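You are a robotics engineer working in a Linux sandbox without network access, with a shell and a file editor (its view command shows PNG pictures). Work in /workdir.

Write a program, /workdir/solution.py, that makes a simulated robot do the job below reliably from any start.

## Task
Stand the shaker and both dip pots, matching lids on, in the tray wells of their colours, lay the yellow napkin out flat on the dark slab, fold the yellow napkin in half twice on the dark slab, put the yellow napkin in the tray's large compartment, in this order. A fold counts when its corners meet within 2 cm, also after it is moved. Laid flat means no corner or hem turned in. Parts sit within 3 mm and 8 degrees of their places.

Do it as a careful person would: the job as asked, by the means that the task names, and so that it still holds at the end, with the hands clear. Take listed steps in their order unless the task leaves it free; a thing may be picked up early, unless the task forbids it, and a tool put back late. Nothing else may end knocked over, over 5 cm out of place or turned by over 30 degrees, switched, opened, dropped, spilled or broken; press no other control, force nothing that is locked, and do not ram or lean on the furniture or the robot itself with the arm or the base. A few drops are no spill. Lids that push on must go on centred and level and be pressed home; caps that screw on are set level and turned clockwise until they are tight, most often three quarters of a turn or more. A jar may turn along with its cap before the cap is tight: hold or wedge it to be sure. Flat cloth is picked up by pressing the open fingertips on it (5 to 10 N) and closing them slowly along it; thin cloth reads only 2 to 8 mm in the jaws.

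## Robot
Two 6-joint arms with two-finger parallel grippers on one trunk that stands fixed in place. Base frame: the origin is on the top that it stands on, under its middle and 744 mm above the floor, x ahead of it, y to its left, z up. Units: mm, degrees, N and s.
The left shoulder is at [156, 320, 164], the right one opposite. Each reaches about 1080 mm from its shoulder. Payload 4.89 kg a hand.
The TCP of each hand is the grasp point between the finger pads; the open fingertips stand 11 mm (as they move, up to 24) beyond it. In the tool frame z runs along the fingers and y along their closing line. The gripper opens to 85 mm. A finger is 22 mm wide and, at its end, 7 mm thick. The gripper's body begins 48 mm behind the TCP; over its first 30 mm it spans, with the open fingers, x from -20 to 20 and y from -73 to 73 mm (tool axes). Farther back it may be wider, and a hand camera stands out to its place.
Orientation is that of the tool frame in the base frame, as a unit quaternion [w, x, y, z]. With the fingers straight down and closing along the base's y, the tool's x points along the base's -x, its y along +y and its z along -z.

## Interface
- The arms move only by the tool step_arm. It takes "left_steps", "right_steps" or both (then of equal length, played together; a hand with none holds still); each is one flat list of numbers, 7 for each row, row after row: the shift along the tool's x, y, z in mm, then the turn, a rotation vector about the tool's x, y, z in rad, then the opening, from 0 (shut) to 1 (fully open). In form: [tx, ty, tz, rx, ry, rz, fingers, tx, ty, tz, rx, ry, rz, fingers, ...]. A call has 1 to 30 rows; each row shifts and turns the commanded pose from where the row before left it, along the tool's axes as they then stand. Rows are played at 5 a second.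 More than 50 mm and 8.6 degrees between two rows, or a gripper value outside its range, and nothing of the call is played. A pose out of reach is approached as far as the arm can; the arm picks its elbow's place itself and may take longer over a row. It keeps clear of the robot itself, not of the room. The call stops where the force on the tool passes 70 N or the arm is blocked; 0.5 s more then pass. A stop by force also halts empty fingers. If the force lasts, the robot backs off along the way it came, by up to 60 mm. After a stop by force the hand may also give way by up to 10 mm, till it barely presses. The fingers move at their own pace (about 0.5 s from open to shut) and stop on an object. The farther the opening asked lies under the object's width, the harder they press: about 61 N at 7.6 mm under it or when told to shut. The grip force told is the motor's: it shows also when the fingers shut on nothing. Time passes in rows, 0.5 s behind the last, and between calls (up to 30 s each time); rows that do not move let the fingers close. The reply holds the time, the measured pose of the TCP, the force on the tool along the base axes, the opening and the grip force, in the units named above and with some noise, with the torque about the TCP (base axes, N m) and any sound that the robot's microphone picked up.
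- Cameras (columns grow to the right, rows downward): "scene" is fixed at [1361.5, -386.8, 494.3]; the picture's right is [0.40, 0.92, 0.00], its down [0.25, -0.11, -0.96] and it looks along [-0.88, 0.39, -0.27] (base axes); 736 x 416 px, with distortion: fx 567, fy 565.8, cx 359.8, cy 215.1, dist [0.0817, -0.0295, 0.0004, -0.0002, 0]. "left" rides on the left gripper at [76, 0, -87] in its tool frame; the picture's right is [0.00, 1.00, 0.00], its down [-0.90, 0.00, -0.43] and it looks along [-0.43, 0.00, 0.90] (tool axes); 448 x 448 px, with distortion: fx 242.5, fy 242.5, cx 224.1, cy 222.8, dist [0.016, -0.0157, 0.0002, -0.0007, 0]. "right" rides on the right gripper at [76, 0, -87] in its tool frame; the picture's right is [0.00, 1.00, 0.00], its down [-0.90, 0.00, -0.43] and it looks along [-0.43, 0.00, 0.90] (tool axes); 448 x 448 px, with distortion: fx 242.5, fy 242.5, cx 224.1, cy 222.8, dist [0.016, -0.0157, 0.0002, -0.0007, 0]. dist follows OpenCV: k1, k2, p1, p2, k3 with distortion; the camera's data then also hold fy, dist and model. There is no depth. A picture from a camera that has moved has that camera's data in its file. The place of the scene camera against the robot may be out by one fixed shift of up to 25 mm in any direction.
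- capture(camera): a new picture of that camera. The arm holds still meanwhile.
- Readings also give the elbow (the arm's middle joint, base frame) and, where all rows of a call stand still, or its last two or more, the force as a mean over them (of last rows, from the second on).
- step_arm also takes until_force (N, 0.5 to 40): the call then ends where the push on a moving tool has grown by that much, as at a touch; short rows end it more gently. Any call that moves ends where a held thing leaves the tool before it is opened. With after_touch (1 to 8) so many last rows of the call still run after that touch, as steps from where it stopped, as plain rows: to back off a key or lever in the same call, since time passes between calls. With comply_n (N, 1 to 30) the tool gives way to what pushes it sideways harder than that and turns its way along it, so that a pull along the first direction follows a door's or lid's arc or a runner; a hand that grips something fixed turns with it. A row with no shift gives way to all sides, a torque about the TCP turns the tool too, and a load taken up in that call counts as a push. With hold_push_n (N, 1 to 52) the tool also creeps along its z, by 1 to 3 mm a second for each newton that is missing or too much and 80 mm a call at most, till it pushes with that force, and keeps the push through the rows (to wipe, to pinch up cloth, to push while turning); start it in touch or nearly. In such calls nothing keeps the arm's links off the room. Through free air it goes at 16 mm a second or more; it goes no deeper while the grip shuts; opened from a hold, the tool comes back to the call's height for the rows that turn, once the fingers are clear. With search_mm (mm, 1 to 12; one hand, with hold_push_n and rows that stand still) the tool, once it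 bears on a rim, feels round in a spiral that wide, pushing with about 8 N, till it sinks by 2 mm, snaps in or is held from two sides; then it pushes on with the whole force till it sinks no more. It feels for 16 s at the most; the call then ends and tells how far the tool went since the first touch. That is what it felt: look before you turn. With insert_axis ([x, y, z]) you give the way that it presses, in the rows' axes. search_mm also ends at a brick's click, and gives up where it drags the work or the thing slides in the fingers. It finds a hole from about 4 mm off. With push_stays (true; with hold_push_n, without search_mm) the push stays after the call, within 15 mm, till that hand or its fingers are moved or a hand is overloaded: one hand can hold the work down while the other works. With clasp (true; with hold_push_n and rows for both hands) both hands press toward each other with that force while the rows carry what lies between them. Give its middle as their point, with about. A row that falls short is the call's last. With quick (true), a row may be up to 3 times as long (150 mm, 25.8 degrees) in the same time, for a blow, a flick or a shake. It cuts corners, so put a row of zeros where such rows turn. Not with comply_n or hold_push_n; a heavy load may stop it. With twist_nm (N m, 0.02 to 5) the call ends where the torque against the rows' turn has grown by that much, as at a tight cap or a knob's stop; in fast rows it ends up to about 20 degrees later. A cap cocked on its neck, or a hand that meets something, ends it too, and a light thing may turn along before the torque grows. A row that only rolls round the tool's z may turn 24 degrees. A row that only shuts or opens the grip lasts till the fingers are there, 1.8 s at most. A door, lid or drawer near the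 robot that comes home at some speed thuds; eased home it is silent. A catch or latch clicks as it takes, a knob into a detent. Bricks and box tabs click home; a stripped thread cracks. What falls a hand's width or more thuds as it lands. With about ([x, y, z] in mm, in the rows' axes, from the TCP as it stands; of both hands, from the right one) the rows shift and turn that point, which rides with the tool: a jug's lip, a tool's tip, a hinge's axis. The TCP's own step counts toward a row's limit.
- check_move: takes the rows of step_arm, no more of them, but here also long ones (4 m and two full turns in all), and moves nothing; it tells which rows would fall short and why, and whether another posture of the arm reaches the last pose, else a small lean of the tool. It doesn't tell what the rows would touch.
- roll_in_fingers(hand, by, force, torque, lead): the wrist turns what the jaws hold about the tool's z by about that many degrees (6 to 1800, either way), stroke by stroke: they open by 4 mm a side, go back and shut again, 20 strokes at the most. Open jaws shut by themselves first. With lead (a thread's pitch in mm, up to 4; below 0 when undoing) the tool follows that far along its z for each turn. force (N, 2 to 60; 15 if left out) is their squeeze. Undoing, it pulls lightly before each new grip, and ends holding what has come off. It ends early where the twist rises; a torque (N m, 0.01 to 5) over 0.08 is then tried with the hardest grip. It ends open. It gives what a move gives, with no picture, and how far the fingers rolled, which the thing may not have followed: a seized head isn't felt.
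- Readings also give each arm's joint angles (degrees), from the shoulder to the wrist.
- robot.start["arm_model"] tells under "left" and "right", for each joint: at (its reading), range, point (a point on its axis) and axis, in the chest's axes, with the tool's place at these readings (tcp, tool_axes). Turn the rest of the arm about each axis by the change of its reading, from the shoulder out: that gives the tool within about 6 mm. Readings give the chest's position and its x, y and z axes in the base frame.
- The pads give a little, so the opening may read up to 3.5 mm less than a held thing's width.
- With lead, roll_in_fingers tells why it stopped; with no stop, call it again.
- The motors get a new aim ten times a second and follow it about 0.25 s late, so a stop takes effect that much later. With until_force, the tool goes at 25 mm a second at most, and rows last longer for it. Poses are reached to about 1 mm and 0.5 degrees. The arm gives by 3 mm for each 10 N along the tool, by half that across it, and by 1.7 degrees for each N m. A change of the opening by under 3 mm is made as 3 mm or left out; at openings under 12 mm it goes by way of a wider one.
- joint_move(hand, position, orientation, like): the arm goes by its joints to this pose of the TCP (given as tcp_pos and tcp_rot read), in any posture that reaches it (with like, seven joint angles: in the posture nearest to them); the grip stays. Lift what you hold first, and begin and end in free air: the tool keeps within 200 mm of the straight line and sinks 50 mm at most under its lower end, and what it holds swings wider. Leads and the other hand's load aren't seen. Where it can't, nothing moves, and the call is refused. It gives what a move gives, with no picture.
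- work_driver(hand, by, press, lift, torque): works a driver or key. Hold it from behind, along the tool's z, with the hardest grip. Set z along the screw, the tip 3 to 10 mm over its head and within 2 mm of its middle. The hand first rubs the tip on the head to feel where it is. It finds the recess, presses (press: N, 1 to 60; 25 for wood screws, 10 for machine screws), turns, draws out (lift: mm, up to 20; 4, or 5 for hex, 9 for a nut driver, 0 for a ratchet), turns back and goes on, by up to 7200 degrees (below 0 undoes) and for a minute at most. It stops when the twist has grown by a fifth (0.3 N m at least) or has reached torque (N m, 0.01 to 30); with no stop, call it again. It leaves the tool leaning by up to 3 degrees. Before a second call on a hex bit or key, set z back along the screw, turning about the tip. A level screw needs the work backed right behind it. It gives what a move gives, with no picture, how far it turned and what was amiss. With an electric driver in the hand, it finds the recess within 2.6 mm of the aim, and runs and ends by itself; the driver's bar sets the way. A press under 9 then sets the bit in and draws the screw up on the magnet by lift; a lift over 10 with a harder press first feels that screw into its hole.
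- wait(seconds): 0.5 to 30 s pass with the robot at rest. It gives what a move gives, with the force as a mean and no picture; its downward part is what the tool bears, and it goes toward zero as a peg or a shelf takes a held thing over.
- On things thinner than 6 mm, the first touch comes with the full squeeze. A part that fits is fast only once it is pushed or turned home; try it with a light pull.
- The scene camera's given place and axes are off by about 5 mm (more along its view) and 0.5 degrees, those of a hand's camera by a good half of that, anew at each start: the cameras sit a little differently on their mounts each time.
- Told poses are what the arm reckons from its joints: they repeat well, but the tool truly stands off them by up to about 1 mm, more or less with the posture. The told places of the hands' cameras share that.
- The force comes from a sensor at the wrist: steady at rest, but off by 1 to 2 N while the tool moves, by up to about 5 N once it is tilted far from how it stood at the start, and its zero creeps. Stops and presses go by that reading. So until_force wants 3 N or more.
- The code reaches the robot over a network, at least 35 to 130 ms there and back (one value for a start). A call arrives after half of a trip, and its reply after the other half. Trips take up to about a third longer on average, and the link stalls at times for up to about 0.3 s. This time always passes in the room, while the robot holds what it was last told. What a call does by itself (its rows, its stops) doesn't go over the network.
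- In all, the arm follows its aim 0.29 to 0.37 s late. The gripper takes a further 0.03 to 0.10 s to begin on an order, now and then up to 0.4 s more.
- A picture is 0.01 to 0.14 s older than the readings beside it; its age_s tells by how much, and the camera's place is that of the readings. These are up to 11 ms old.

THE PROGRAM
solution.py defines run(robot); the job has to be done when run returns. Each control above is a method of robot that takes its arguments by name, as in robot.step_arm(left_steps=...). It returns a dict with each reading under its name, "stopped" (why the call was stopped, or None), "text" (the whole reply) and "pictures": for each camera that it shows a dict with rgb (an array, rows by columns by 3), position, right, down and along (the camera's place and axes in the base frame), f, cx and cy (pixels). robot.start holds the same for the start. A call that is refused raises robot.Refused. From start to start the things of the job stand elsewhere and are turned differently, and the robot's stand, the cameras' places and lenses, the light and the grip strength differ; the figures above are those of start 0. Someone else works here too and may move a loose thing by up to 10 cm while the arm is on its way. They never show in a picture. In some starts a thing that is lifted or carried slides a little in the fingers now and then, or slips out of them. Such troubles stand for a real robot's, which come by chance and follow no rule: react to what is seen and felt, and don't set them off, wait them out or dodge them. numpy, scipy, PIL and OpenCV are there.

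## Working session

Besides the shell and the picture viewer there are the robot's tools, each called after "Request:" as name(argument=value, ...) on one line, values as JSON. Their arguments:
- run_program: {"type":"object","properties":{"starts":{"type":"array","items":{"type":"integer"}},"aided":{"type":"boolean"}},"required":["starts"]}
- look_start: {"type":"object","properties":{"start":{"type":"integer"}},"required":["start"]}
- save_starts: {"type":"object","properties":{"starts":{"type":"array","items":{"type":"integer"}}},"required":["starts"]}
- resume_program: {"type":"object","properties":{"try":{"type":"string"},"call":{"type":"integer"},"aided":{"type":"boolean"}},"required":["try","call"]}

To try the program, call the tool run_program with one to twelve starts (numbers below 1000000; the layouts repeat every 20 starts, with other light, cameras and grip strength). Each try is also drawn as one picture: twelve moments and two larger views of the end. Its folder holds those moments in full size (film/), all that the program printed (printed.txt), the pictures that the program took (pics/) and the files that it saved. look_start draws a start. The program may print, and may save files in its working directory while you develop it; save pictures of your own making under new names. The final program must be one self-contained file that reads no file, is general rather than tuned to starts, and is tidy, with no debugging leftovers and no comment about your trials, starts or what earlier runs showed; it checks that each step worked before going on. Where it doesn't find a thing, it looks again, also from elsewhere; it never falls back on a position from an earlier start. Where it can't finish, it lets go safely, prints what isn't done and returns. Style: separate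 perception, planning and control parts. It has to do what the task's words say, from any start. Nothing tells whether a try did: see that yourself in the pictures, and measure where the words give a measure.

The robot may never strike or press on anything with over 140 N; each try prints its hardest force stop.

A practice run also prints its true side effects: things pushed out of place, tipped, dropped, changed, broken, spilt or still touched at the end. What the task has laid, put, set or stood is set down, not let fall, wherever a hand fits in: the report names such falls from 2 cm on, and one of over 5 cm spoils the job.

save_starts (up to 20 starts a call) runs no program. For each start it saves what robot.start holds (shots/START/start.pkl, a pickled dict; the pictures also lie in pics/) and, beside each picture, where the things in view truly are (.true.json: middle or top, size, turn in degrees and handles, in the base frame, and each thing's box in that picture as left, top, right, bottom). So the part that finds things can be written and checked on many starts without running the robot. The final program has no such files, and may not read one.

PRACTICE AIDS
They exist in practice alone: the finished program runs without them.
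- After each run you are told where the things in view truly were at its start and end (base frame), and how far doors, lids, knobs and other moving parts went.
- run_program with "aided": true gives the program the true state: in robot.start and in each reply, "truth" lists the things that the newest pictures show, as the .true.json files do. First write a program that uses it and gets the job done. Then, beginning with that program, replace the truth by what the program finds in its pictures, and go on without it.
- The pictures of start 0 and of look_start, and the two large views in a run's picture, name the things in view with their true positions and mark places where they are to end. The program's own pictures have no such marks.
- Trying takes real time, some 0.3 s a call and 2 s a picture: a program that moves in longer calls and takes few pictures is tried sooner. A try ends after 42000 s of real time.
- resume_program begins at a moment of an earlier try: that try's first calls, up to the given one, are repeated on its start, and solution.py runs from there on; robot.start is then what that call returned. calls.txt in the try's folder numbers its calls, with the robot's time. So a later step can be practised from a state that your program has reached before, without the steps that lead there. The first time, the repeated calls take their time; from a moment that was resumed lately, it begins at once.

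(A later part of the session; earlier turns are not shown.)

```bash
cd /workdir && cat src/40_plan.py src/45_drape.py
```

```text
TRAVEL_HEIGHT = 125.0
GRIP_TILTS = (0, 15, 30, 45, 55)
GRIP_MARGIN = 24.0


def grip_line(thing, rot, level):
    """The poses by which a hand comes down on a thing: to look at it, over it, just clear of it and holding it."""
    shape, along = thing.shape, rot[:, 2]
    pad = thing.foot + (shape.tips + 11 * abs(rot[2, 0]) - 10 * along[2]) * UP
    hold = pad - (tip_reach(shape.width) - 10) * along
    near = hold + 26 * UP
    sight = rot @ unit([max(rot[2, 0] / along[2], -0.22), 0, 1])
    lens_on_foot = thing.foot - rot @ CAMERA_MOUNT
    look = lens_on_foot - sight * max(255 + shape.tips, (lens_on_foot[2] - level - TRAVEL_HEIGHT - 35) / sight[2])
    return [Pose(place, rot) for place in (look, near + 55 * unit(UP - along), near, hold)]


class Planner:
    """Chooses postures and paths that keep clear of the robot, the table, the wall and the things."""

    def __init__(self, site):
        self.site = site
        self.random = np.random.default_rng(0)
        self.unreached = {hand: [] for hand in HANDS}

    def room(self, hand, joints, opening=FULL_OPENING, other=None, travelling=False, things=None):
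        """Room (mm) of postures to everything known, and to the other arm if its joint angles are given."""
        links = arm_shape(hand, np.nan_to_num(joints), opening)[1]
        moving = part(links, MOVING)
        lows = np.minimum(moving.starts[..., 2], moving.ends[..., 2]) - moving.radii - self.site.level
        rooms = [own_room(joints, links),
                 lows[..., 1:].min(-1) - TRAVEL_HEIGHT if travelling else 4 * (lows[..., :-2].min(-1) - 12)]
        if self.site.wall is not None:
            normal, distance = self.site.wall
            rooms.append(distance - 15 - (np.maximum(moving.starts @ normal, moving.ends @ normal) + moving.radii).max(-1))
        if other is not None:
            rooms.append(mutual_room(links, arm_shape(OTHER[hand], np.nan_to_num(other), opening)[1]))
        if things is not None:
            rooms.append(2 * gap(moving, things))
        rooms += [np.where(self.effort(joints, posture) < 14, -1, np.inf) for posture in self.unreached[hand] if not travelling]
        return np.nan_to_num(np.min(np.broadcast_arrays(*rooms), axis=0), nan=-999.0)

    @staticmethod
    def effort(start, goal):
        return np.linalg.norm((goal - start) * [1, 1, 1, 0.6, 0.6, 0.4], axis=-1)

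    def route(self, hand, start, goal, other):
        """Postures that lead from start to goal, straight or by way of others; None if there is no way."""
        least = min(self.room(hand, np.array([start, goal]), other=other, travelling=True).min() - 2, 5)

        def clear(a, b):
            steps = np.linspace(a, b, int(abs(b - a).max() / 2.5) + 2)
            return self.room(hand, steps, other=other, travelling=True).min() >= least

        if clear(start, goal):
            return [start, goal]
        spread = self.random.uniform(0.3, 1.5, (600, 1)) * [25, 20, 30, 20, 10, 50]
        ways = start + self.random.uniform(0, 1, (600, 6)) * (goal - start) + self.random.normal(0, spread)
        places = arm_shape(hand, ways)[0].pos
        ways = ways[(self.room(hand, ways, other=other, travelling=True) > 10)
                    & (places[:, 0] > 0) & (abs(places[:, 1]) < 780) & (places[:, 2] < 650)]
        ways = ways[np.argsort(self.effort(start, ways) + self.effort(ways, goal))][:120]
        firsts, lasts = [], []
        for way in ways:
            first, last = clear(start, way), clear(way, goal)
            if first and last:
                return [start, way, goal]
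            firsts += [way] * int(first)
            lasts += [way] * int(last)
        return next(([start, a, b, goal] for a, b in itertools.product(firsts[:15], lasts[:15]) if clear(a, b)), None)

    def rests(self, hand, roll=0.0):
        """Raised postures in which an arm can wait."""
        rests = np.array([[swing, lift, bend, lift + bend, 90, roll] for swing in range(-90, 21, 15)
                          for lift, bend in ((-15, 100), (0, 80), (15, 50))], float)
        return rests[self.room(hand, rests, travelling=True) > 5]

    def room_from_resting(self, hand, work):
        """The room that the other arm can leave to each row of postures by waiting in the right place."""
        links = arm_shape(hand, np.nan_to_num(work))[1]
        return np.max([mutual_room(links, arm_shape(OTHER[hand], rest)[1]).min(-1) for rest in self.rests(OTHER[hand])], axis=0)

    def best_rest(self, hand, joints, work):
        """Where an arm waits while the other takes the postures `work`."""
        rests = np.vstack([joints, self.rests(hand, joints[5])])
        rooms = mutual_room(arm_shape(OTHER[hand], work)[1], arm_shape(hand, rests[:, None])[1])
        worth = np.minimum(rooms, 60).mean(-1) + 4 * np.minimum(rooms.min(-1), 30)
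        return rests[np.argmax(worth - 0.1 * self.effort(joints, rests))]

    def view_pose(self, hand, target, distance, joints, rots, sight):
        """The handiest pose from which a hand's camera sees a place, with no part of its arm or the trunk between.

        `sight` is the angle between the fingers and the line of sight.
        """
        lenses = target - distance * rots @ turn([0, 1, 0], -sight) @ UP
        poses = Pose(lenses - rots @ CAMERA_MOUNT, rots)
        postures = arm_joints(hand, poses)
        ray = capsules([(lenses, target + 0 * lenses, 25)])
        arm = part(arm_shape(hand, np.nan_to_num(postures))[1], ARM)
        rooms = np.min([self.room(hand, postures), self.room(hand, postures, travelling=True),
                        self.room_from_resting(hand, postures[:, None]), gap(ray, arm), gap(ray, TRUNK)], axis=0)
        if rooms.max() < 3:
            return None
        worth = np.minimum(rooms, 25) - 0.15 * self.effort(joints, np.nan_to_num(postures))
        best = np.argmax(np.where(rooms < 3, -np.inf, worth))
        return Pose(poses.pos[best], rots[best])

    def best_grip(self, hand, thing, tilt, joints):
        """The best way to hold a thing where it stands with a given tilt: its worth, orientation and posture."""
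        lines = [grip_line(thing, tool_rot(yaw, tilt), self.site.level) for yaw in range(0, 360, 10)]
        postures = arm_joints(hand, stack([stack(line) for line in lines]))
        others = self.site.obstacles(apart_from=thing)
        rooms = self.room(hand, postures, thing.shape.width + GRIP_MARGIN, things=others).min(-1)
        usable = rooms > 1
        if usable.any():
            rooms[usable] = np.minimum(rooms[usable], self.room_from_resting(hand, postures[usable]))
        worth = np.where(rooms > 1, np.minimum(rooms, 24) - 0.3 * tilt - 0.03 * self.effort(joints, postures[:, 0]), -np.inf)
        best = worth.argmax()
        return worth[best], lines[best][0].rot, postures[best, 0]

    def transfer(self, thing, foot, joints):
        """The hand, of those in `joints`, and its two orientations that best bring a thing to a place; None if none can."""
        best, most = None, -np.inf
        for tilt, hand in itertools.product(GRIP_TILTS, joints):
            if most > 2 * (24 - 0.3 * tilt):
                break
            taking, take_rot, posture = self.best_grip(hand, thing, tilt, joints[hand])
            if np.isfinite(taking):
                putting, put_rot, _ = self.best_grip(hand, thing._replace(foot=foot), tilt, posture)
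                if taking + putting > most:
                    best, most = (hand, take_rot, put_rot), taking + putting
        return best


# ======================================================================================
# Planning: cloth
# ======================================================================================

# Cloth is moved in one way only: it is pinched up by one hand or two, lifted till it hangs,
# and laid down again in a forward sweep. The fingers close along the forward heading, `yaw`.
Grasp = namedtuple("Grasp", "middle yaw half")  # two hands stand `half` to either side of the middle; 0 for one hand
Lay = namedtuple("Lay", "end yaw cost")  # where the middle ends up, and how much worse that is than the best choice
Hold = namedtuple("Hold", "side turn tilt")  # one hand's side (1 is left), and its orientation against the heading

# `hang` is the cloth's length under the fingertips, `lift` the height at which it starts to travel, `cruise`
# the height at which it arrives, `run` the sweep's length and `leans` the choice of leans at the sweep's two ends.
Manner = namedtuple("Manner", "spreads opening release hang lift cruise run leans")


class Drape(namedtuple("Drape", "grasp lay manner lean holds")):
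    """One move of the cloth."""

    REACH, LIFT, SWING, SWEEP, LEAVE = np.s_[:3], np.s_[3:5], np.s_[5:13], np.s_[13:19], np.s_[19:]

    def stances(self):
        """The way of the fingertips, as rows of x, y, z, yaw, half and forward lean."""
        grasp, lay, manner, (early, late) = self[:4]
        forward, hover = at_height(heading(lay.yaw), 0), TRAVEL_HEIGHT + 20

        def over_grasp(up, spread=0.0):
            return [*grasp.middle + up * UP, grasp.yaw, grasp.half + spread * (grasp.half > 0), 0]

        def before_end(back, up, lean):
            return [*lay.end - back * forward + up * UP, grasp.yaw + wrap(lay.yaw - grasp.yaw), grasp.half, lean]

        return np.array([
            over_grasp(hover, 15), over_grasp(45), over_grasp(7),
            over_grasp(20), over_grasp(manner.lift),
            *np.linspace(over_grasp(manner.lift), before_end(manner.run, manner.cruise, early), 9)[1:],
            before_end(manner.run, manner.hang + 20, early), before_end(manner.run - 10, manner.hang + 2, early),
            *np.linspace(before_end(manner.run - 72, manner.hang - 30, early), before_end(25, 22, late), 3),
            before_end(0, 5, late),
            before_end(-0.5 * late, 30, late), before_end(-0.5 * late, hover, 0)])

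    def poses(self, hold, opening=0.0):
        """A hand's poses at all stances. A tilted finger bears with its corner, and is set off by as much."""
        stances = self.stances()
        rots = Rotation.from_euler("ZY", stances[:, [3, 5]], degrees=True).as_matrix() @ tool_rot(hold.turn, hold.tilt)
        aside = hold.side * stances[:, 4] - 8 * np.sign(hold.turn * hold.tilt)
        tips = stances[:, :3] + np.c_[(aside * heading(stances[:, 3] + 90)).T, abs(rots[:, 2, :2]) @ [11, 7]]
        return Pose(tips - tip_reach(opening) * rots[..., 2], rots)

    def stations(self, phase, opening=0.0):
        """The stations of a phase for `Arms.glide`."""
        ways = [[(Pose(*pose), opening) for pose in zip(*self.poses(hold, opening))][phase] for hold in self.holds.values()]
        return [dict(zip(self.holds, station)) for station in zip(*ways)]

    def sheet(self):
        """The hanging cloth on its way, as upright capsules."""
        stances = self.stances()[self.SWING.start + 1:self.SWEEP.stop]
        width = max(self.grasp.half + 10, 80) * np.c_[heading(stances[:, 3] + 90).T, np.zeros(len(stances))]
        drop = np.minimum(stances[:, 2:3] - self.lay.end[2], self.manner.hang) * UP
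        return capsules([(stances[:, :3] + t * width, stances[:, :3] + t * width - drop, 6) for t in np.linspace(-1, 1, 9)])


class ClothPlanner:
    """Chooses where cloth is laid, and with which hands in which postures."""

    TILTS = (0, 15, -15, 30, -30)
    ENOUGH = 16.0

    def __init__(self, planner):
        self.planner, self.site = planner, planner.site

    def lays_on_slab(self, depth, width, lead, every):
        """Lays, every so many degrees, that leave a cloth of this size on the slab, its middle `lead` behind the hands."""
        slab, lays = self.site.slab, []
        corners = np.array(list(itertools.product((-depth / 2, depth / 2), (-width / 2, width / 2), [0])))
        for yaw, ahead, left in itertools.product(slab.yaw + np.arange(0, 360, every), (12, 36), (0, 36, -36)):
            centre, axes = slab.centre + slab.axes() @ [ahead, left, 0], turn(UP, yaw)
            if slab.beyond(centre + corners @ axes.T).max() < -6:
                cost = 0.12 * np.hypot(ahead - 12, left) + 0.1 * abs(wrap(yaw - slab.yaw, 90))
                lays.append(Lay(centre + lead * axes[:, 0], yaw, cost))
        return lays

    def drape(self, grasps, lays, manner):
        """The best move that takes one of the grasps to one of the lays; None if there is none."""
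        options = [(lay.cost + 0.04 * abs(wrap(lay.yaw - grasp.yaw)) + 6 * rank, Drape(grasp, lay, manner, lean, None))
                   for grasp, lay, (rank, lean) in itertools.product(grasps, lays, enumerate(manner.leans))]
        things = self.site.obstacles()
        best, most = None, -np.inf
        for cost, drape in sorted(options, key=lambda option: option[0]):
            if most > self.ENOUGH - cost - 8:
                break
            if gap(drape.sheet(), TRUNK if things is None else joined(TRUNK, things)).min() > 0:
                for hands in (HANDS, HANDS[::-1]):
                    worth, holds = self._pair(drape, *hands) if drape.grasp.half else self._single(drape, hands[0])
                    if worth - cost > most:
                        best, most = drape._replace(holds=holds), worth - cost
        return best

    def _holds(self, drape, hand, side):
        """The holds with which a hand gets through a move on its own, each with its postures and its room."""
        holds = [Hold(side, *way) for way in itertools.product((90, -90), self.TILTS)]
        postures = arm_joints(hand, stack([drape.poses(hold) for hold in holds]))
        rooms = self.planner.room(hand, postures, drape.manner.release, things=self.site.obstacles()).min(-1)
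        smooth = abs(np.diff(postures, axis=1)).max((1, 2)) < 100
        return [option for option, usable in zip(zip(holds, postures, rooms), smooth & (rooms > 1)) if usable]

    def _best(self, options):
        """Of (room, holds) pairs, the worth and the holds of the best one."""
        rated = [(min(room, self.ENOUGH) - sum((hold.tilt / 10) ** 2 for hold in holds.values()), holds)
                 for room, holds in options if room > 1]
        return max(rated, key=lambda option: option[0], default=(-np.inf, None))

    def _single(self, drape, hand):
        return self._best((min(room, self.planner.room_from_resting(hand, postures)), {hand: hold})
                          for hold, postures, room in self._holds(drape, hand, 0))

    def _pair(self, drape, *hands):
        sides = [[(hold, arm_shape(hand, postures, drape.manner.release)[1], room)
                  for hold, postures, room in self._holds(drape, hand, side)] for hand, side in zip(hands, (1, -1))]
        pairs = (zip(*pair) for pair in itertools.product(*sides))
        return self._best((min(*rooms, mutual_room(*links).min(), stand_room(*links[::-1]).min()), dict(zip(hands, holds)))
                          for holds, links, rooms in pairs)
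```

```bash
cd /workdir && cat src/50_control.py src/52_draping.py src/55_eyes.py
```

```text
# ======================================================================================
# Control
# ======================================================================================

class Arms:
    """Turns poses in the base frame into the robot's relative steps, and keeps its latest readings."""

    MAX_ROWS = 30
    GIVE = 0.4  # mm by which a hand on cloth yields to each newton
    FELL_SHORT = "fell short"

    def __init__(self, robot, planner):
        self.robot = robot
        self.planner = planner
        self.readings = robot.start
        self.aim = {hand: self.pose(hand) for hand in HANDS}
        self.opening = {hand: 0.0 if self.readings[hand + "_grip_force"] > 5 else min(self.width(hand), FULL_OPENING)
                        for hand in HANDS}

    def pose(self, hand):
        w, x, y, z = self.readings[hand + "_tcp_rot"]
        return Pose(np.array(self.readings[hand + "_tcp_pos"], float), Rotation.from_quat([x, y, z, w]).as_matrix())

    def width(self, hand):
        return float(self.readings[hand + "_width"])

    def force(self, hand):
        return np.array(self.readings[hand + "_ft_force"], float)

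    def joints(self, hand):
        reckoned = arm_joints(hand, self.aim[hand])
        return np.delete(self.readings[hand + "_joint angles"], 2) if np.isnan(reckoned).any() else reckoned

    def wait(self, seconds=0.5):
        self.readings = self.robot.wait(seconds=seconds)

    def picture(self, camera):
        return self.robot.capture(camera=camera)["pictures"][camera]

    def _rows(self, hand, path):
        rows, last = [], self.aim[hand]
        for pose, opening in path:
            rows += [*(last.rot.T @ (pose.pos - last.pos)), *Rotation.from_matrix(last.rot.T @ pose.rot).as_rotvec(),
                     np.clip(opening / FULL_OPENING, 0, 1)]
            last = pose
        return [float(value) for value in rows]

    def _rebase(self, hands, trust):
        for hand in hands:
            self.aim[hand] = between(self.aim[hand], self.pose(hand), trust)

    def _astray(self, hand):
        pose, aim = self.pose(hand), self.aim[hand]
        slack = 0.5 * np.linalg.norm(self.force(hand))
        return np.linalg.norm(pose.pos - aim.pos) > 7 + slack or angle_between(pose.rot, aim.rot) > 3 + slack / 2

    def play(self, paths, **options):
        """Plays one (pose, opening) a row for each hand. Returns why it stopped early, or None."""
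        for start in range(0, len(next(iter(paths.values()))), self.MAX_ROWS):
            parts = {hand: path[start:start + self.MAX_ROWS] for hand, path in paths.items()}
            steps = {hand + "_steps": self._rows(hand, part) for hand, part in parts.items()}
            self.readings = self.robot.step_arm(**steps, **options)
            stopped = self.readings["stopped"]
            for hand, part in parts.items():
                self.aim[hand], self.opening[hand] = part[-1]
            if not stopped and not options and any(map(self._astray, parts)):
                self.wait()
                stopped = self.FELL_SHORT if any(map(self._astray, parts)) else None
            if stopped or options:
                self._rebase(parts, 1.0)
            if stopped:
                return stopped
        return None

    def glide(self, *stations, step=45.0, **options):
        """Straight moves through stations, each {hand: pose} or {hand: (pose, opening)}, at `step` mm a row."""
        now = {hand: (self.aim[hand], self.opening[hand]) for station in stations for hand in station}
        paths = {hand: [] for hand in now}
        for station in stations:
            goal = {**now, **{hand: (to, now[hand][1]) if isinstance(to, Pose) else to for hand, to in station.items()}}
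            rows = int(np.ceil(max(max(np.linalg.norm(goal[hand][0].pos - now[hand][0].pos) / step,
                                       angle_between(goal[hand][0].rot, now[hand][0].rot) / 8.0, 1) for hand in now)))
            for hand in now:
                paths[hand] += [(between(now[hand][0], goal[hand][0], k / rows), goal[hand][1])
                                for k in range(1, rows + 1)]
            now = goal
        return self.play(paths, **options)

    def move(self, *stations, step=45.0):
        """A glide through free air, where a stop is trouble."""
        stopped = self.glide(*stations, step=step)
        if stopped:
            raise (NoWay if stopped == self.FELL_SHORT else Trouble)("a move " + stopped)
        self._rebase(stations[-1], 0.5)

    def grip(self, openings):
        return self.play({hand: [(self.aim[hand], opening)] * 2 for hand, opening in openings.items()})

    def touch(self, hand, depth, force=3.0, step=3.0):
        """Goes straight down till the tool meets something. Returns whether it did."""
        return bool(self.glide({hand: shifted(self.aim[hand], -depth * UP)}, step=step, until_force=force))

    def press(self, hands, force):
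        """Lowers hands from just above the table till each of them bears on it with this force."""
        self.wait()
        free = {hand: self.force(hand)[2] for hand in hands}
        for _ in range(10):
            missing = {hand: force - self.force(hand)[2] + free[hand] for hand in hands}
            if max(map(abs, missing.values())) < 1.0:
                return
            self.play({hand: [(shifted(self.aim[hand], -(2.0 if lack > force - 0.5 else self.GIVE * lack) * UP),
                               self.opening[hand])] * 3 for hand, lack in missing.items()})

    def bearing_point(self, hand, height):
        """Presses down lightly and backs off; the change in the load tells where, at a height, the tool bears."""
        start, loads = self.aim[hand], []
        for rise in (-1.5, 2.5):
            self.play({hand: [(shifted(start, rise * UP), self.opening[hand])] * 4})
            loads.append(np.append(self.force(hand), self.readings[hand + "_wrist_torque"]))
        force, torque = np.split(loads[0] - loads[1], 2)
        lever = (height - start.pos[2]) * force[:2] + left_of(torque)
        return at_height(start.pos[:2] + lever / max(force[2], 1.0), height)

    def rise(self, *hands):
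        """Lifts hands straight up to the height for travel."""
        top = self.planner.site.level + TRAVEL_HEIGHT + 30
        low = {hand: shifted(self.aim[hand], (top - self.aim[hand].pos[2]) * UP)
               for hand in hands if self.aim[hand].pos[2] < top - 20}
        if low:
            self.glide(low)

    def let_go(self):
        """Sets down whatever the hands still hold, opens them and lifts them clear."""
        for hand in HANDS:
            if self.width(hand) > max(self.opening[hand] + 3, 8):
                self.touch(hand, self.aim[hand].pos[2] - self.planner.site.level - 20, force=5, step=5)
        self.grip({hand: min(self.width(hand) + 20, FULL_OPENING) for hand in HANDS})
        self.rise(*HANDS)
        self.grip({hand: FULL_OPENING for hand in HANDS})

    def _swing(self, hand, goal):
        """Takes an arm to a posture by a clear way. Returns whether there was one."""
        if abs(goal - self.joints(hand)).max() < 0.05:
            return True
        route = self.planner.route(hand, self.joints(hand), goal, self.joints(OTHER[hand]))
        if route is None:
            return False
        fine = np.vstack([np.linspace(a, b, int(abs(b - a).max() * 3) + 2) for a, b in zip(route, route[1:])])
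        poses, path = [Pose(*pose) for pose in zip(*arm_shape(hand, fine)[0])], [self.aim[hand]]
        for pose, following in zip(poses, poses[1:]):
            if np.linalg.norm(following.pos - path[-1].pos) > 47 or angle_between(following.rot, path[-1].rot) > 7.9:
                path.append(pose)
        try:
            self.move(*[{hand: pose} for pose in path[1:] + poses[-1:] * 3], step=49)
        except NoWay:
            return False
        return True

    def make_way(self, hand, poses):
        """Moves the other arm out of the way of poses that this hand is to take."""
        other = OTHER[hand]
        work = arm_joints(hand, stack(poses))
        work = np.vstack([np.linspace(self.joints(hand), work[0], 6), work])
        self.rise(*HANDS)
        self._swing(other, self.planner.best_rest(other, self.joints(other), work))

    def travel(self, station, then=(), opening=FULL_OPENING):
        """Takes the hands of a station to their raised poses, and makes sure that they can go on from there."""
        leader = next(iter(station))
        self.make_way(leader, [poses[leader] for poses in (station, *then)])
        for hand, pose in station.items():
            if not self._swing(hand, arm_joints(hand, pose)):
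                self._give_up(hand, pose)
        if then:
            steps = {hand + "_steps": self._rows(hand, [(poses[hand], opening) for poses in then]) for hand in station}
            short = re.search(r"(left|right) hand would fall short: rows? (\d+)", self.robot.check_move(**steps)["text"])
            if short:
                self._give_up(short[1], then[int(short[2]) - 1][short[1]])

    def _give_up(self, hand, pose):
        self.planner.unreached[hand].append(arm_joints(hand, pose))
        raise NoWay("no clear way for the %s arm" % hand)


class Draping:
    """Plays the moves of the cloth."""

    PINCH_PRESS, SMOOTHING_PRESS, LEAST_WIDTH = 5.0, 3.0, 0.6

    def __init__(self, arms):
        self.arms = arms

    def reach(self, drape):
        """Brings the open fingers to just above the cloth, if the arms can go the whole way."""
        arms, opening = self.arms, drape.manner.opening
        hover, *later = [{hand: pose for hand, (pose, _) in station.items()} for station in drape.stations(np.s_[:], opening)]
        arms.travel(hover, later, drape.manner.release)
        arms.move(*drape.stations(drape.REACH, opening), step=30)

    def pinch(self, drape):
        """Presses the open fingertips on the cloth, shuts them along the table and lifts. Returns whether all hold."""
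        arms, opening = self.arms, drape.manner.opening
        arms.press(drape.holds, self.PINCH_PRESS)
        growth = tip_reach(0) - tip_reach(opening)
        arms.play({hand: [(shifted(arms.aim[hand], -share * growth * arms.aim[hand].rot[:, 2]), 0) for share in (0.9, 1)]
                   for hand in drape.holds})
        arms.glide(drape.stations(drape.LIFT)[0], step=12)
        return self.holds(drape)

    def holds(self, drape):
        return all(self.arms.width(hand) > self.LEAST_WIDTH for hand in drape.holds)

    def follow(self, stations, step):
        """Goes through stations, and goes on if a hand loses the cloth, so that the other still lays it down."""
        for _ in range(3):
            stopped = self.arms.glide(*stations, step=step)
            if not stopped:
                return
            if "left the tool" not in stopped:
                break
            distances = [sum(np.linalg.norm(pose.pos - self.arms.aim[hand].pos) for hand, (pose, _) in station.items())
                         for station in stations]
            stations = stations[np.argmin(distances):]
        raise Trouble("a move with the napkin " + stopped)

    def tighten(self, drape):
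        """Draws two hands apart till the cloth between them is straight. Returns the move with that distance."""
        arms, left = self.arms, at_height(heading(drape.lay.yaw + 90), 0)
        before = {hand: arms.aim[hand] for hand in drape.holds}
        arms.glide({hand: shifted(before[hand], 20 * hold.side * left) for hand, hold in drape.holds.items()},
                   step=2, until_force=3)
        gain = np.mean([hold.side * left @ (arms.aim[hand].pos - before[hand].pos) for hand, hold in drape.holds.items()])
        print("taut", round(drape.grasp.half), round(gain))  # DEBUG
        return drape._replace(grasp=drape.grasp._replace(half=drape.grasp.half + gain - 3))

    def smooth_out(self, drape):
        """Lets go on the table, with the front finger stroking the pinched cloth flat."""
        arms, forward = self.arms, at_height(heading(drape.lay.yaw), 0)
        arms.press(drape.holds, self.SMOOTHING_PRESS)
        arms.play({hand: [(shifted(arms.aim[hand], 0.72 * opening * forward + (tip_reach(opening) - tip_reach(0)) * UP), opening)
                          for opening in np.linspace(13, drape.manner.release, 5)] for hand in drape.holds})
        arms.move({hand: shifted(arms.aim[hand], 30 * UP) for hand in drape.holds}, step=15)

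    def run(self, drape):
        """Plays a whole move. Returns whether the cloth stayed in all hands."""
        arms, manner = self.arms, drape.manner
        self.reach(drape)
        if not self.pinch(drape):
            arms.glide(drape.stations(drape.REACH)[-1])
            arms.grip({hand: manner.opening for hand in drape.holds})
            return False
        self.follow(drape.stations(drape.LIFT), 20)
        self.follow(drape.stations(drape.SWING), 30)
        if manner.spreads and drape.grasp.half:
            drape = self.tighten(drape)
        sweep = drape.stations(drape.SWEEP)
        self.follow(sweep[:1] * 6, 20)
        self.follow(sweep, 20 if manner.spreads else 12)
        held = self.holds(drape)
        if manner.spreads:
            self.smooth_out(drape)
        else:
            arms.grip({hand: manner.release for hand in drape.holds})
            arms.move(drape.stations(drape.LEAVE, manner.release)[0], step=12)
        arms.move(drape.stations(drape.LEAVE, manner.release)[-1])
        return held


class Eyes:
    """Takes the hand cameras to where they are needed, and keeps the site up to date with what they show."""

    CALIBRATION_VIEWS = ((-90, 400, 17), (0, 430, 40), (90, 400, 17), (180, 330, 5))  # yaw, distance, tilt
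    THINGS = (("red", "pot"), ("green", "pot"), ("red", "lid"), ("green", "lid"), ("grey", "shaker"))

    def __init__(self, arms):
        self.arms, self.planner, self.site = arms, arms.planner, arms.planner.site
        self.mounts = {hand: np.zeros(6) for hand in HANDS}
        self.whites = {hand: 1.0 for hand in HANDS}
        self.overviews = []

    def view(self, hand):
        own, other = (arm_shape(side, self.arms.joints(side))[1] for side in (hand, OTHER[hand]))
        return View(self.arms.picture(hand), self.mounts[hand], self.whites[hand], joined(part(own, ARM), other, TRUNK))

    def aim_at(self, target, distance, hands=None, yaws=range(0, 360, 20), tilts=(17, 32, 2), sight=17):
        """Brings a camera to look at a place, from above if it can. Returns its hand, or None."""
        hands = hands or (HANDS if target[1] > 150 else HANDS[::-1])
        for tilt, hand, _ in itertools.product(tilts, hands, range(2)):
            rots = np.array([tool_rot(yaw, tilt) for yaw in yaws])
            pose = self.planner.view_pose(hand, np.asarray(target, float), distance, self.arms.joints(hand), rots, sight)
            if pose is not None:
                try:
                    self.arms.travel({hand: pose})
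                    return hand
                except NoWay:
                    continue
        return None

    def look(self, target, distance, **how):
        """A view of a place, in a list that is empty if no camera gets there."""
        hand = self.aim_at(target, distance, **how)
        return [self.view(hand)] if hand else []

    def _assume_wall(self, normal):
        """Till the table's end has been seen, the room is taken to end where the left arm does."""
        links = arm_shape("left", self.arms.joints("left"))[1]
        self.site.wall = normal, (np.maximum(links.starts @ normal, links.ends @ normal) + links.radii).max() + 18

    def find_bearings(self):
        """Finds the slab, and by its edges the table's height and how the cameras truly sit."""
        self._assume_wall(np.array([0.0, 1.0, 0.0]))
        slab = first(find_slab(view) for side in (-40, 140, -200) for view in self.look((320, side, 0), 520))
        if slab is None:
            raise Trouble("the dark slab isn't to be seen")
        self._assume_wall(slab.axes()[:, 1])
        pictures = [(hand, self.arms.picture(hand)) for hand in HANDS[::-1] for yaw, distance, tilt in self.CALIBRATION_VIEWS
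                    if self.aim_at(slab.centre, distance, [hand], MIRROR[hand][1] * (yaw + np.arange(-40, 41, 20)), (tilt, 17))]
        self.site.slab, self.mounts = calibrate(pictures, slab)
        self.site.level = self.site.slab.centre[2]
        for hand in HANDS:
            views = [View(picture, self.mounts[hand]) for side, picture in pictures if side == hand]
            self.whites[hand] = table_white(views, self.site.slab) if views else 1.0

    def survey(self):
        """Looks over the whole table, each time from other places, and finds its end."""
        slab, self.overviews = self.site.slab, []
        for ahead, left in ((0, 430), (-200, 130), (20, -130), (-200, -350), (60, -450)):
            target = slab.centre + slab.axes() @ at_height((ahead, left) + self.planner.random.uniform(-30, 30, 2), 0)
            self.overviews += self.look(target, 500)
        self.site.wall = find_wall(self.overviews, slab) or self.site.wall

    def take_stock(self):
        """Finds the tray and all things anew, and makes sure of each from close by."""
        self.survey()
        site, grid = self.site, self.site.grid()
        pattern = site.tray or tray_from_wells(site.level * UP, at_height((2 * WELL_PITCH, 0), site.level), 90)
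        guess = find_tray(self.overviews, grid, pattern, ["well", "pot", "lid"] if site.tray else ["well"])
        tray = guess and first(measure_tray(view, guess) for view in self.look(guess.wells["grey"].foot, 290))
        if tray is None:
            raise Trouble("the tray isn't to be seen")
        site.tray, site.things = tray, {key: in_place(tray, key) for key in site.seated}
        for key in self.THINGS:
            if key not in site.seated:
                guesses = likely_things(self.overviews, grid, site.free_room(grid) < 20, *key, tray.scale)
                guesses = [guess._replace(foot=site.ground(guess.foot)) for guess in guesses] + [in_place(tray, key)]
                found = first(measure_thing(view, guess) for guess in guesses for view in self.look(guess.circle(), 270))
                if found:
                    site.things[key] = found

    def see_napkin(self, place, reach):
        """The napkin from above, which is thought to lie within a reach of a place; else it is sought farther."""
        site, views = self.site, []
        squarely = site.slab.yaw + np.add.outer((0, 90, 180, 270), (-15, 0, 15)).ravel()
        for distance, off in ((max(2.35 * reach, 280), 0), (520, 0), (520, 130), (520, 130), (520, 200)):
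            target = site.ground(place[:2] + off * heading(self.planner.random.uniform(0, 360)))
            views += (self.look(target, distance, yaws=squarely, tilts=(8, 20), sight=8)
                      or self.look(target, distance, tilts=(8, 20, 32), sight=8))
            grid = level_grid(place, 420, 1.0, site.ground(place)[2] + 3)
            napkin = views and find_napkin(views, grid, site.on_tray(grid))
            if napkin:
                return napkin
        raise Trouble("the napkin isn't to be seen")
```

```bash
cd /workdir && cat src/60_rigid.py src/70_folding.py
```

```text
# ======================================================================================
# The job: shaker, pots and lids
# ======================================================================================

class Setting:
    """Stands the shaker and the pots in their wells and puts the lids on."""

    ORDER = (("grey", "shaker"), ("red", "pot"), ("green", "pot"), ("red", "lid"), ("green", "lid"))
    TRIES, WAYS, NUDGES = 5, 8, 7

    def __init__(self, eyes):
        self.eyes, self.arms, self.planner, self.site = eyes, eyes.arms, eyes.planner, eyes.site

    def run(self):
        """Returns the things that are not in their places."""
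        seated, stale = self.site.seated, True
        for key in self.ORDER:
            for _ in range(self.TRIES):
                if key in seated or key[1] == "lid" and (key[0], "pot") not in seated:
                    break
                try:
                    if stale:
                        self.eyes.take_stock()
                    self.bring(key)
                    seated.append(key)
                    stale = False
                except Trouble as trouble:
                    print("%s %s: %s" % (*key, trouble))
                    self.arms.let_go()
                    stale = True
        return [key for key in self.ORDER if key not in seated]

    def bring(self, key):
        """Takes a thing to its place by the first way that the arms can go."""
        if key not in self.site.things:
            raise Trouble("it isn't to be seen")
        holder = holder_of(self.site.tray, key)
        for _ in range(self.WAYS):
            thing = self.site.things[key]
            plan = self.plan(thing, holder.seat())
            try:
                if plan is None:
                    self.pass_over(thing, holder.seat())
                elif self.carry(thing, holder.seat(), *plan, holder):
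                    return
            except NoWay:
                continue
        raise Trouble("it doesn't come home")

    def plan(self, thing, foot):
        return self.planner.transfer(thing, foot, {hand: self.arms.joints(hand) for hand in HANDS})

    def pass_over(self, thing, goal):
        """Stands a thing on a bare part of the slab, where it can be gripped anew."""
        for view in self.eyes.look(self.site.slab.centre, 480):
            for spot in bare_spots(view, self.site):
                plan = self.plan(thing, spot)
                if plan and self.plan(thing._replace(foot=spot), goal):
                    return self.carry(thing, spot, *plan)
        raise Trouble("no arm reaches both it and its place")

    def carry(self, thing, foot, hand, take_rot, put_rot, holder=None):
        """Takes a thing to a place, or into its holder there. Returns whether it is seen and felt to sit right."""
        thing = self.take(hand, thing, take_rot)
        try:
            self.hover(hand, thing._replace(foot=foot), put_rot)
            if holder:
                foot = self.measure(hand, holder).seat()
        except Trouble:
            if self.holds(hand, thing):
                self.hover(hand, thing, take_rot)
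                self.put(hand, thing, take_rot, nudges=0)
            raise
        thing = thing._replace(foot=foot)
        proud = self.put(hand, thing, put_rot, self.NUDGES if holder else 0)
        self.site.things[thing.key] = self.measure(hand, thing)
        off = span(self.site.things[thing.key].foot, foot)
        print("put", thing.key, hand, round(np.degrees(np.arcsin(put_rot[2, 0]))), round(proud, 1), round(off, 1))  # DEBUG
        return off < (3.5 if proud < 2.5 else 1.5)

    def hover(self, hand, thing, rot):
        look, *descent = [{hand: pose} for pose in grip_line(thing, rot, self.site.level)]
        self.arms.travel(look, descent, thing.shape.width + GRIP_MARGIN)

    def measure(self, hand, thing):
        seen = measure_thing(self.eyes.view(hand), thing)
        if seen is None:
            raise Trouble("the %s %s isn't where it should be" % thing.key)
        return seen

    def holds(self, hand, thing):
        return abs(self.arms.width(hand) - thing.shape.width) < 5.5

    def take(self, hand, thing, rot):
        """Looks at a thing once more, grips it and lifts it. Returns it as it stood."""
        self.hover(hand, thing, rot)
        thing = self.measure(hand, thing)
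        look, over, near, hold = grip_line(thing, rot, self.site.level)
        wide = min(thing.shape.width + GRIP_MARGIN, FULL_OPENING)
        self.arms.move({hand: (over, wide)}, {hand: near}, step=30)
        met = self.arms.glide({hand: hold}, step=5, until_force=6)
        if not met:
            self.arms.grip({hand: thing.shape.width - 10})
        if met or not self.holds(hand, thing):
            self.arms.grip({hand: wide})
            self.arms.move({hand: near}, {hand: over}, {hand: look})
            raise Trouble("the fingers didn't get round it")
        self.arms.move({hand: near}, step=13)
        self.arms.move({hand: over}, {hand: look}, step=35)
        return thing

    def put(self, hand, thing, rot, nudges):
        """Sets the held thing down on its foot's place and lets go. Returns how much too high it came to rest.

        Where it catches on a rim, it is lifted a little and nudged away from the side that bore.
        Where it bears under its middle it stands flat, and has only slid in the fingers.
        """
        arms = self.arms
        look, over, near, hold = grip_line(thing, rot, self.site.level)
        if not self.holds(hand, thing):
            raise Trouble("it slipped out of the fingers")
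        arms.move({hand: over}, {hand: near}, step=30)
        for nudges_left in range(nudges, -1, -1):
            arms.touch(hand, arms.aim[hand].pos[2] - hold.pos[2] + 5, step=1.5)
            off = arms.pose(hand).pos - hold.pos
            if off[2] < 2 or not nudges_left:
                break
            foot = thing.foot + off
            away = foot - arms.bearing_point(hand, foot[2])
            print("nudge", off.round(1), away.round())  # DEBUG
            if np.linalg.norm(away) < 0.35 * thing.shape.girth:
                arms.touch(hand, 8, step=1.5)
                off[2] = 0.0
                break
            arms.glide({hand: shifted(arms.aim[hand], 1.4 * unit(away))})
        arms.grip({hand: thing.shape.width + 16})
        arms.move({hand: shifted(arms.aim[hand], 26 * UP)}, {hand: over}, *[{hand: (look, FULL_OPENING)}] * 3, step=30)
        return off[2]


# ======================================================================================
# The job: the napkin
# ======================================================================================

class Folding:
    """Lays the napkin out flat, folds it twice and puts it into the tray."""

    OPENING, INSET, HEM = 38.0, 14.0, 27.0
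    WAYS = 5

    def __init__(self, eyes):
        self.eyes, self.arms, self.site = eyes, eyes.arms, eyes.site
        self.planner, self.draping = ClothPlanner(eyes.planner), Draping(eyes.arms)
        self.side = 324.0
        self.heading = 0.0

    def look(self, reach=225):
        return self.eyes.see_napkin(self.site.slab.centre, reach)

    def move(self, choices, lays, manner):
        """Moves the napkin by the first choice of grasps that the arms can play."""
        for _ in range(self.WAYS):
            drape = first(self.planner.drape(grasps, lays, manner) for grasps in choices)
            if drape is None:
                break
            print("drape", round(drape.grasp.yaw), round(drape.grasp.half), round(wrap(drape.lay.yaw)), drape.lean, [(k[0], h.tilt) for k, h in drape.holds.items()])  # DEBUG
            try:
                self.heading = drape.lay.yaw
                return self.draping.run(drape)
            except NoWay as no:
                print(no)  # DEBUG
                continue
        raise Trouble("the arms don't reach the napkin")

    def edge_grasp(self, edge):
        along = unit(edge.end - edge.start)
        middle = (edge.start + edge.end) / 2 + self.HEM * left_of(along)
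        return Grasp(self.site.ground(middle), bearing(along) - 90, span(edge.start, edge.end) / 2 - self.INSET)

    def spread(self, napkin):
        side = self.side
        edges = [edge for edge in napkin.edges(50) if 130 < span(edge.start, edge.end) < side + 25]
        edges.sort(key=lambda edge: -span(edge.start, edge.end) - 150 * edge.square.sum())
        manner = Manner(True, self.OPENING, self.OPENING, side - 48, 80, side + 20, side - 5, ((0, 0), (20, 0), (-20, 0)))
        lays = self.planner.lays_on_slab(side, side, side / 2 - 44, 10)
        return self.move([[self.edge_grasp(edge)] for edge in edges], lays, manner)

    def shake_out(self, napkin, tip):
        outward = unit(tip - napkin.centre)
        grasp = Grasp(self.site.ground(tip - 38 * outward), bearing(outward), 0)
        hang = 1.41 * self.side - 60
        manner = Manner(True, self.OPENING, self.OPENING, hang, hang + 90, hang + 90, hang, ((0, 0), (20, 0), (-20, 0)))
        return self.move([[grasp]], self.planner.lays_on_slab(340, 100, hang / 2 - 20, 30), manner)

    def fold(self, napkin, across):
        """Pinches the napkin up along the middle line that lies most nearly in the heading `across`."""
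        corners = napkin.corners()
        middles = (corners + np.roll(corners, 1, axis=0)) / 2
        lines = sorted((middles[0::2], middles[1::2]), key=lambda ends: -abs(unit(ends[1] - ends[0]) @ heading(across)))
        (start, end), length = lines[0], span(*lines[1])
        grasps = [Grasp(self.site.ground((start + end) / 2), bearing(end - start) + side, span(start, end) / 2 - self.INSET)
                  for side in (90, -90)]
        hang = (length - self.OPENING) / 2 - 2
        manner = Manner(False, self.OPENING, 14, hang, hang + 40, hang + 40, hang + 70, ((0, 35), (0, 20)))
        return self.move([grasps], self.planner.lays_on_slab(length / 2, span(start, end), length / 4 - 10, 30), manner)

    def stow(self, napkin):
        corners, compartment = napkin.corners(), self.site.tray.compartment
        middles = (corners + np.roll(corners, 1, axis=0)) / 2
        crease = middles[np.argmax(middles @ heading(self.heading))]
        outward, reach = unit(crease - corners.mean(0)), span(crease, corners.mean(0))
        grasp = Grasp(self.site.ground(crease - 17 * outward), bearing(outward), 0)
        hang = 2 * reach - 24
        manner = Manner(False, 44, 14, hang, hang + 100, hang + 100, hang + 35, ((0, 35), (0, 20), (20, 20), (0, 0)))
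        lays = [Lay(compartment.centre + (reach - 20) * at_height(heading(yaw), 0), yaw, 0)
                for yaw in compartment.yaw + np.arange(0, 360, 90)]
        return self.move([[grasp]], lays, manner)
```

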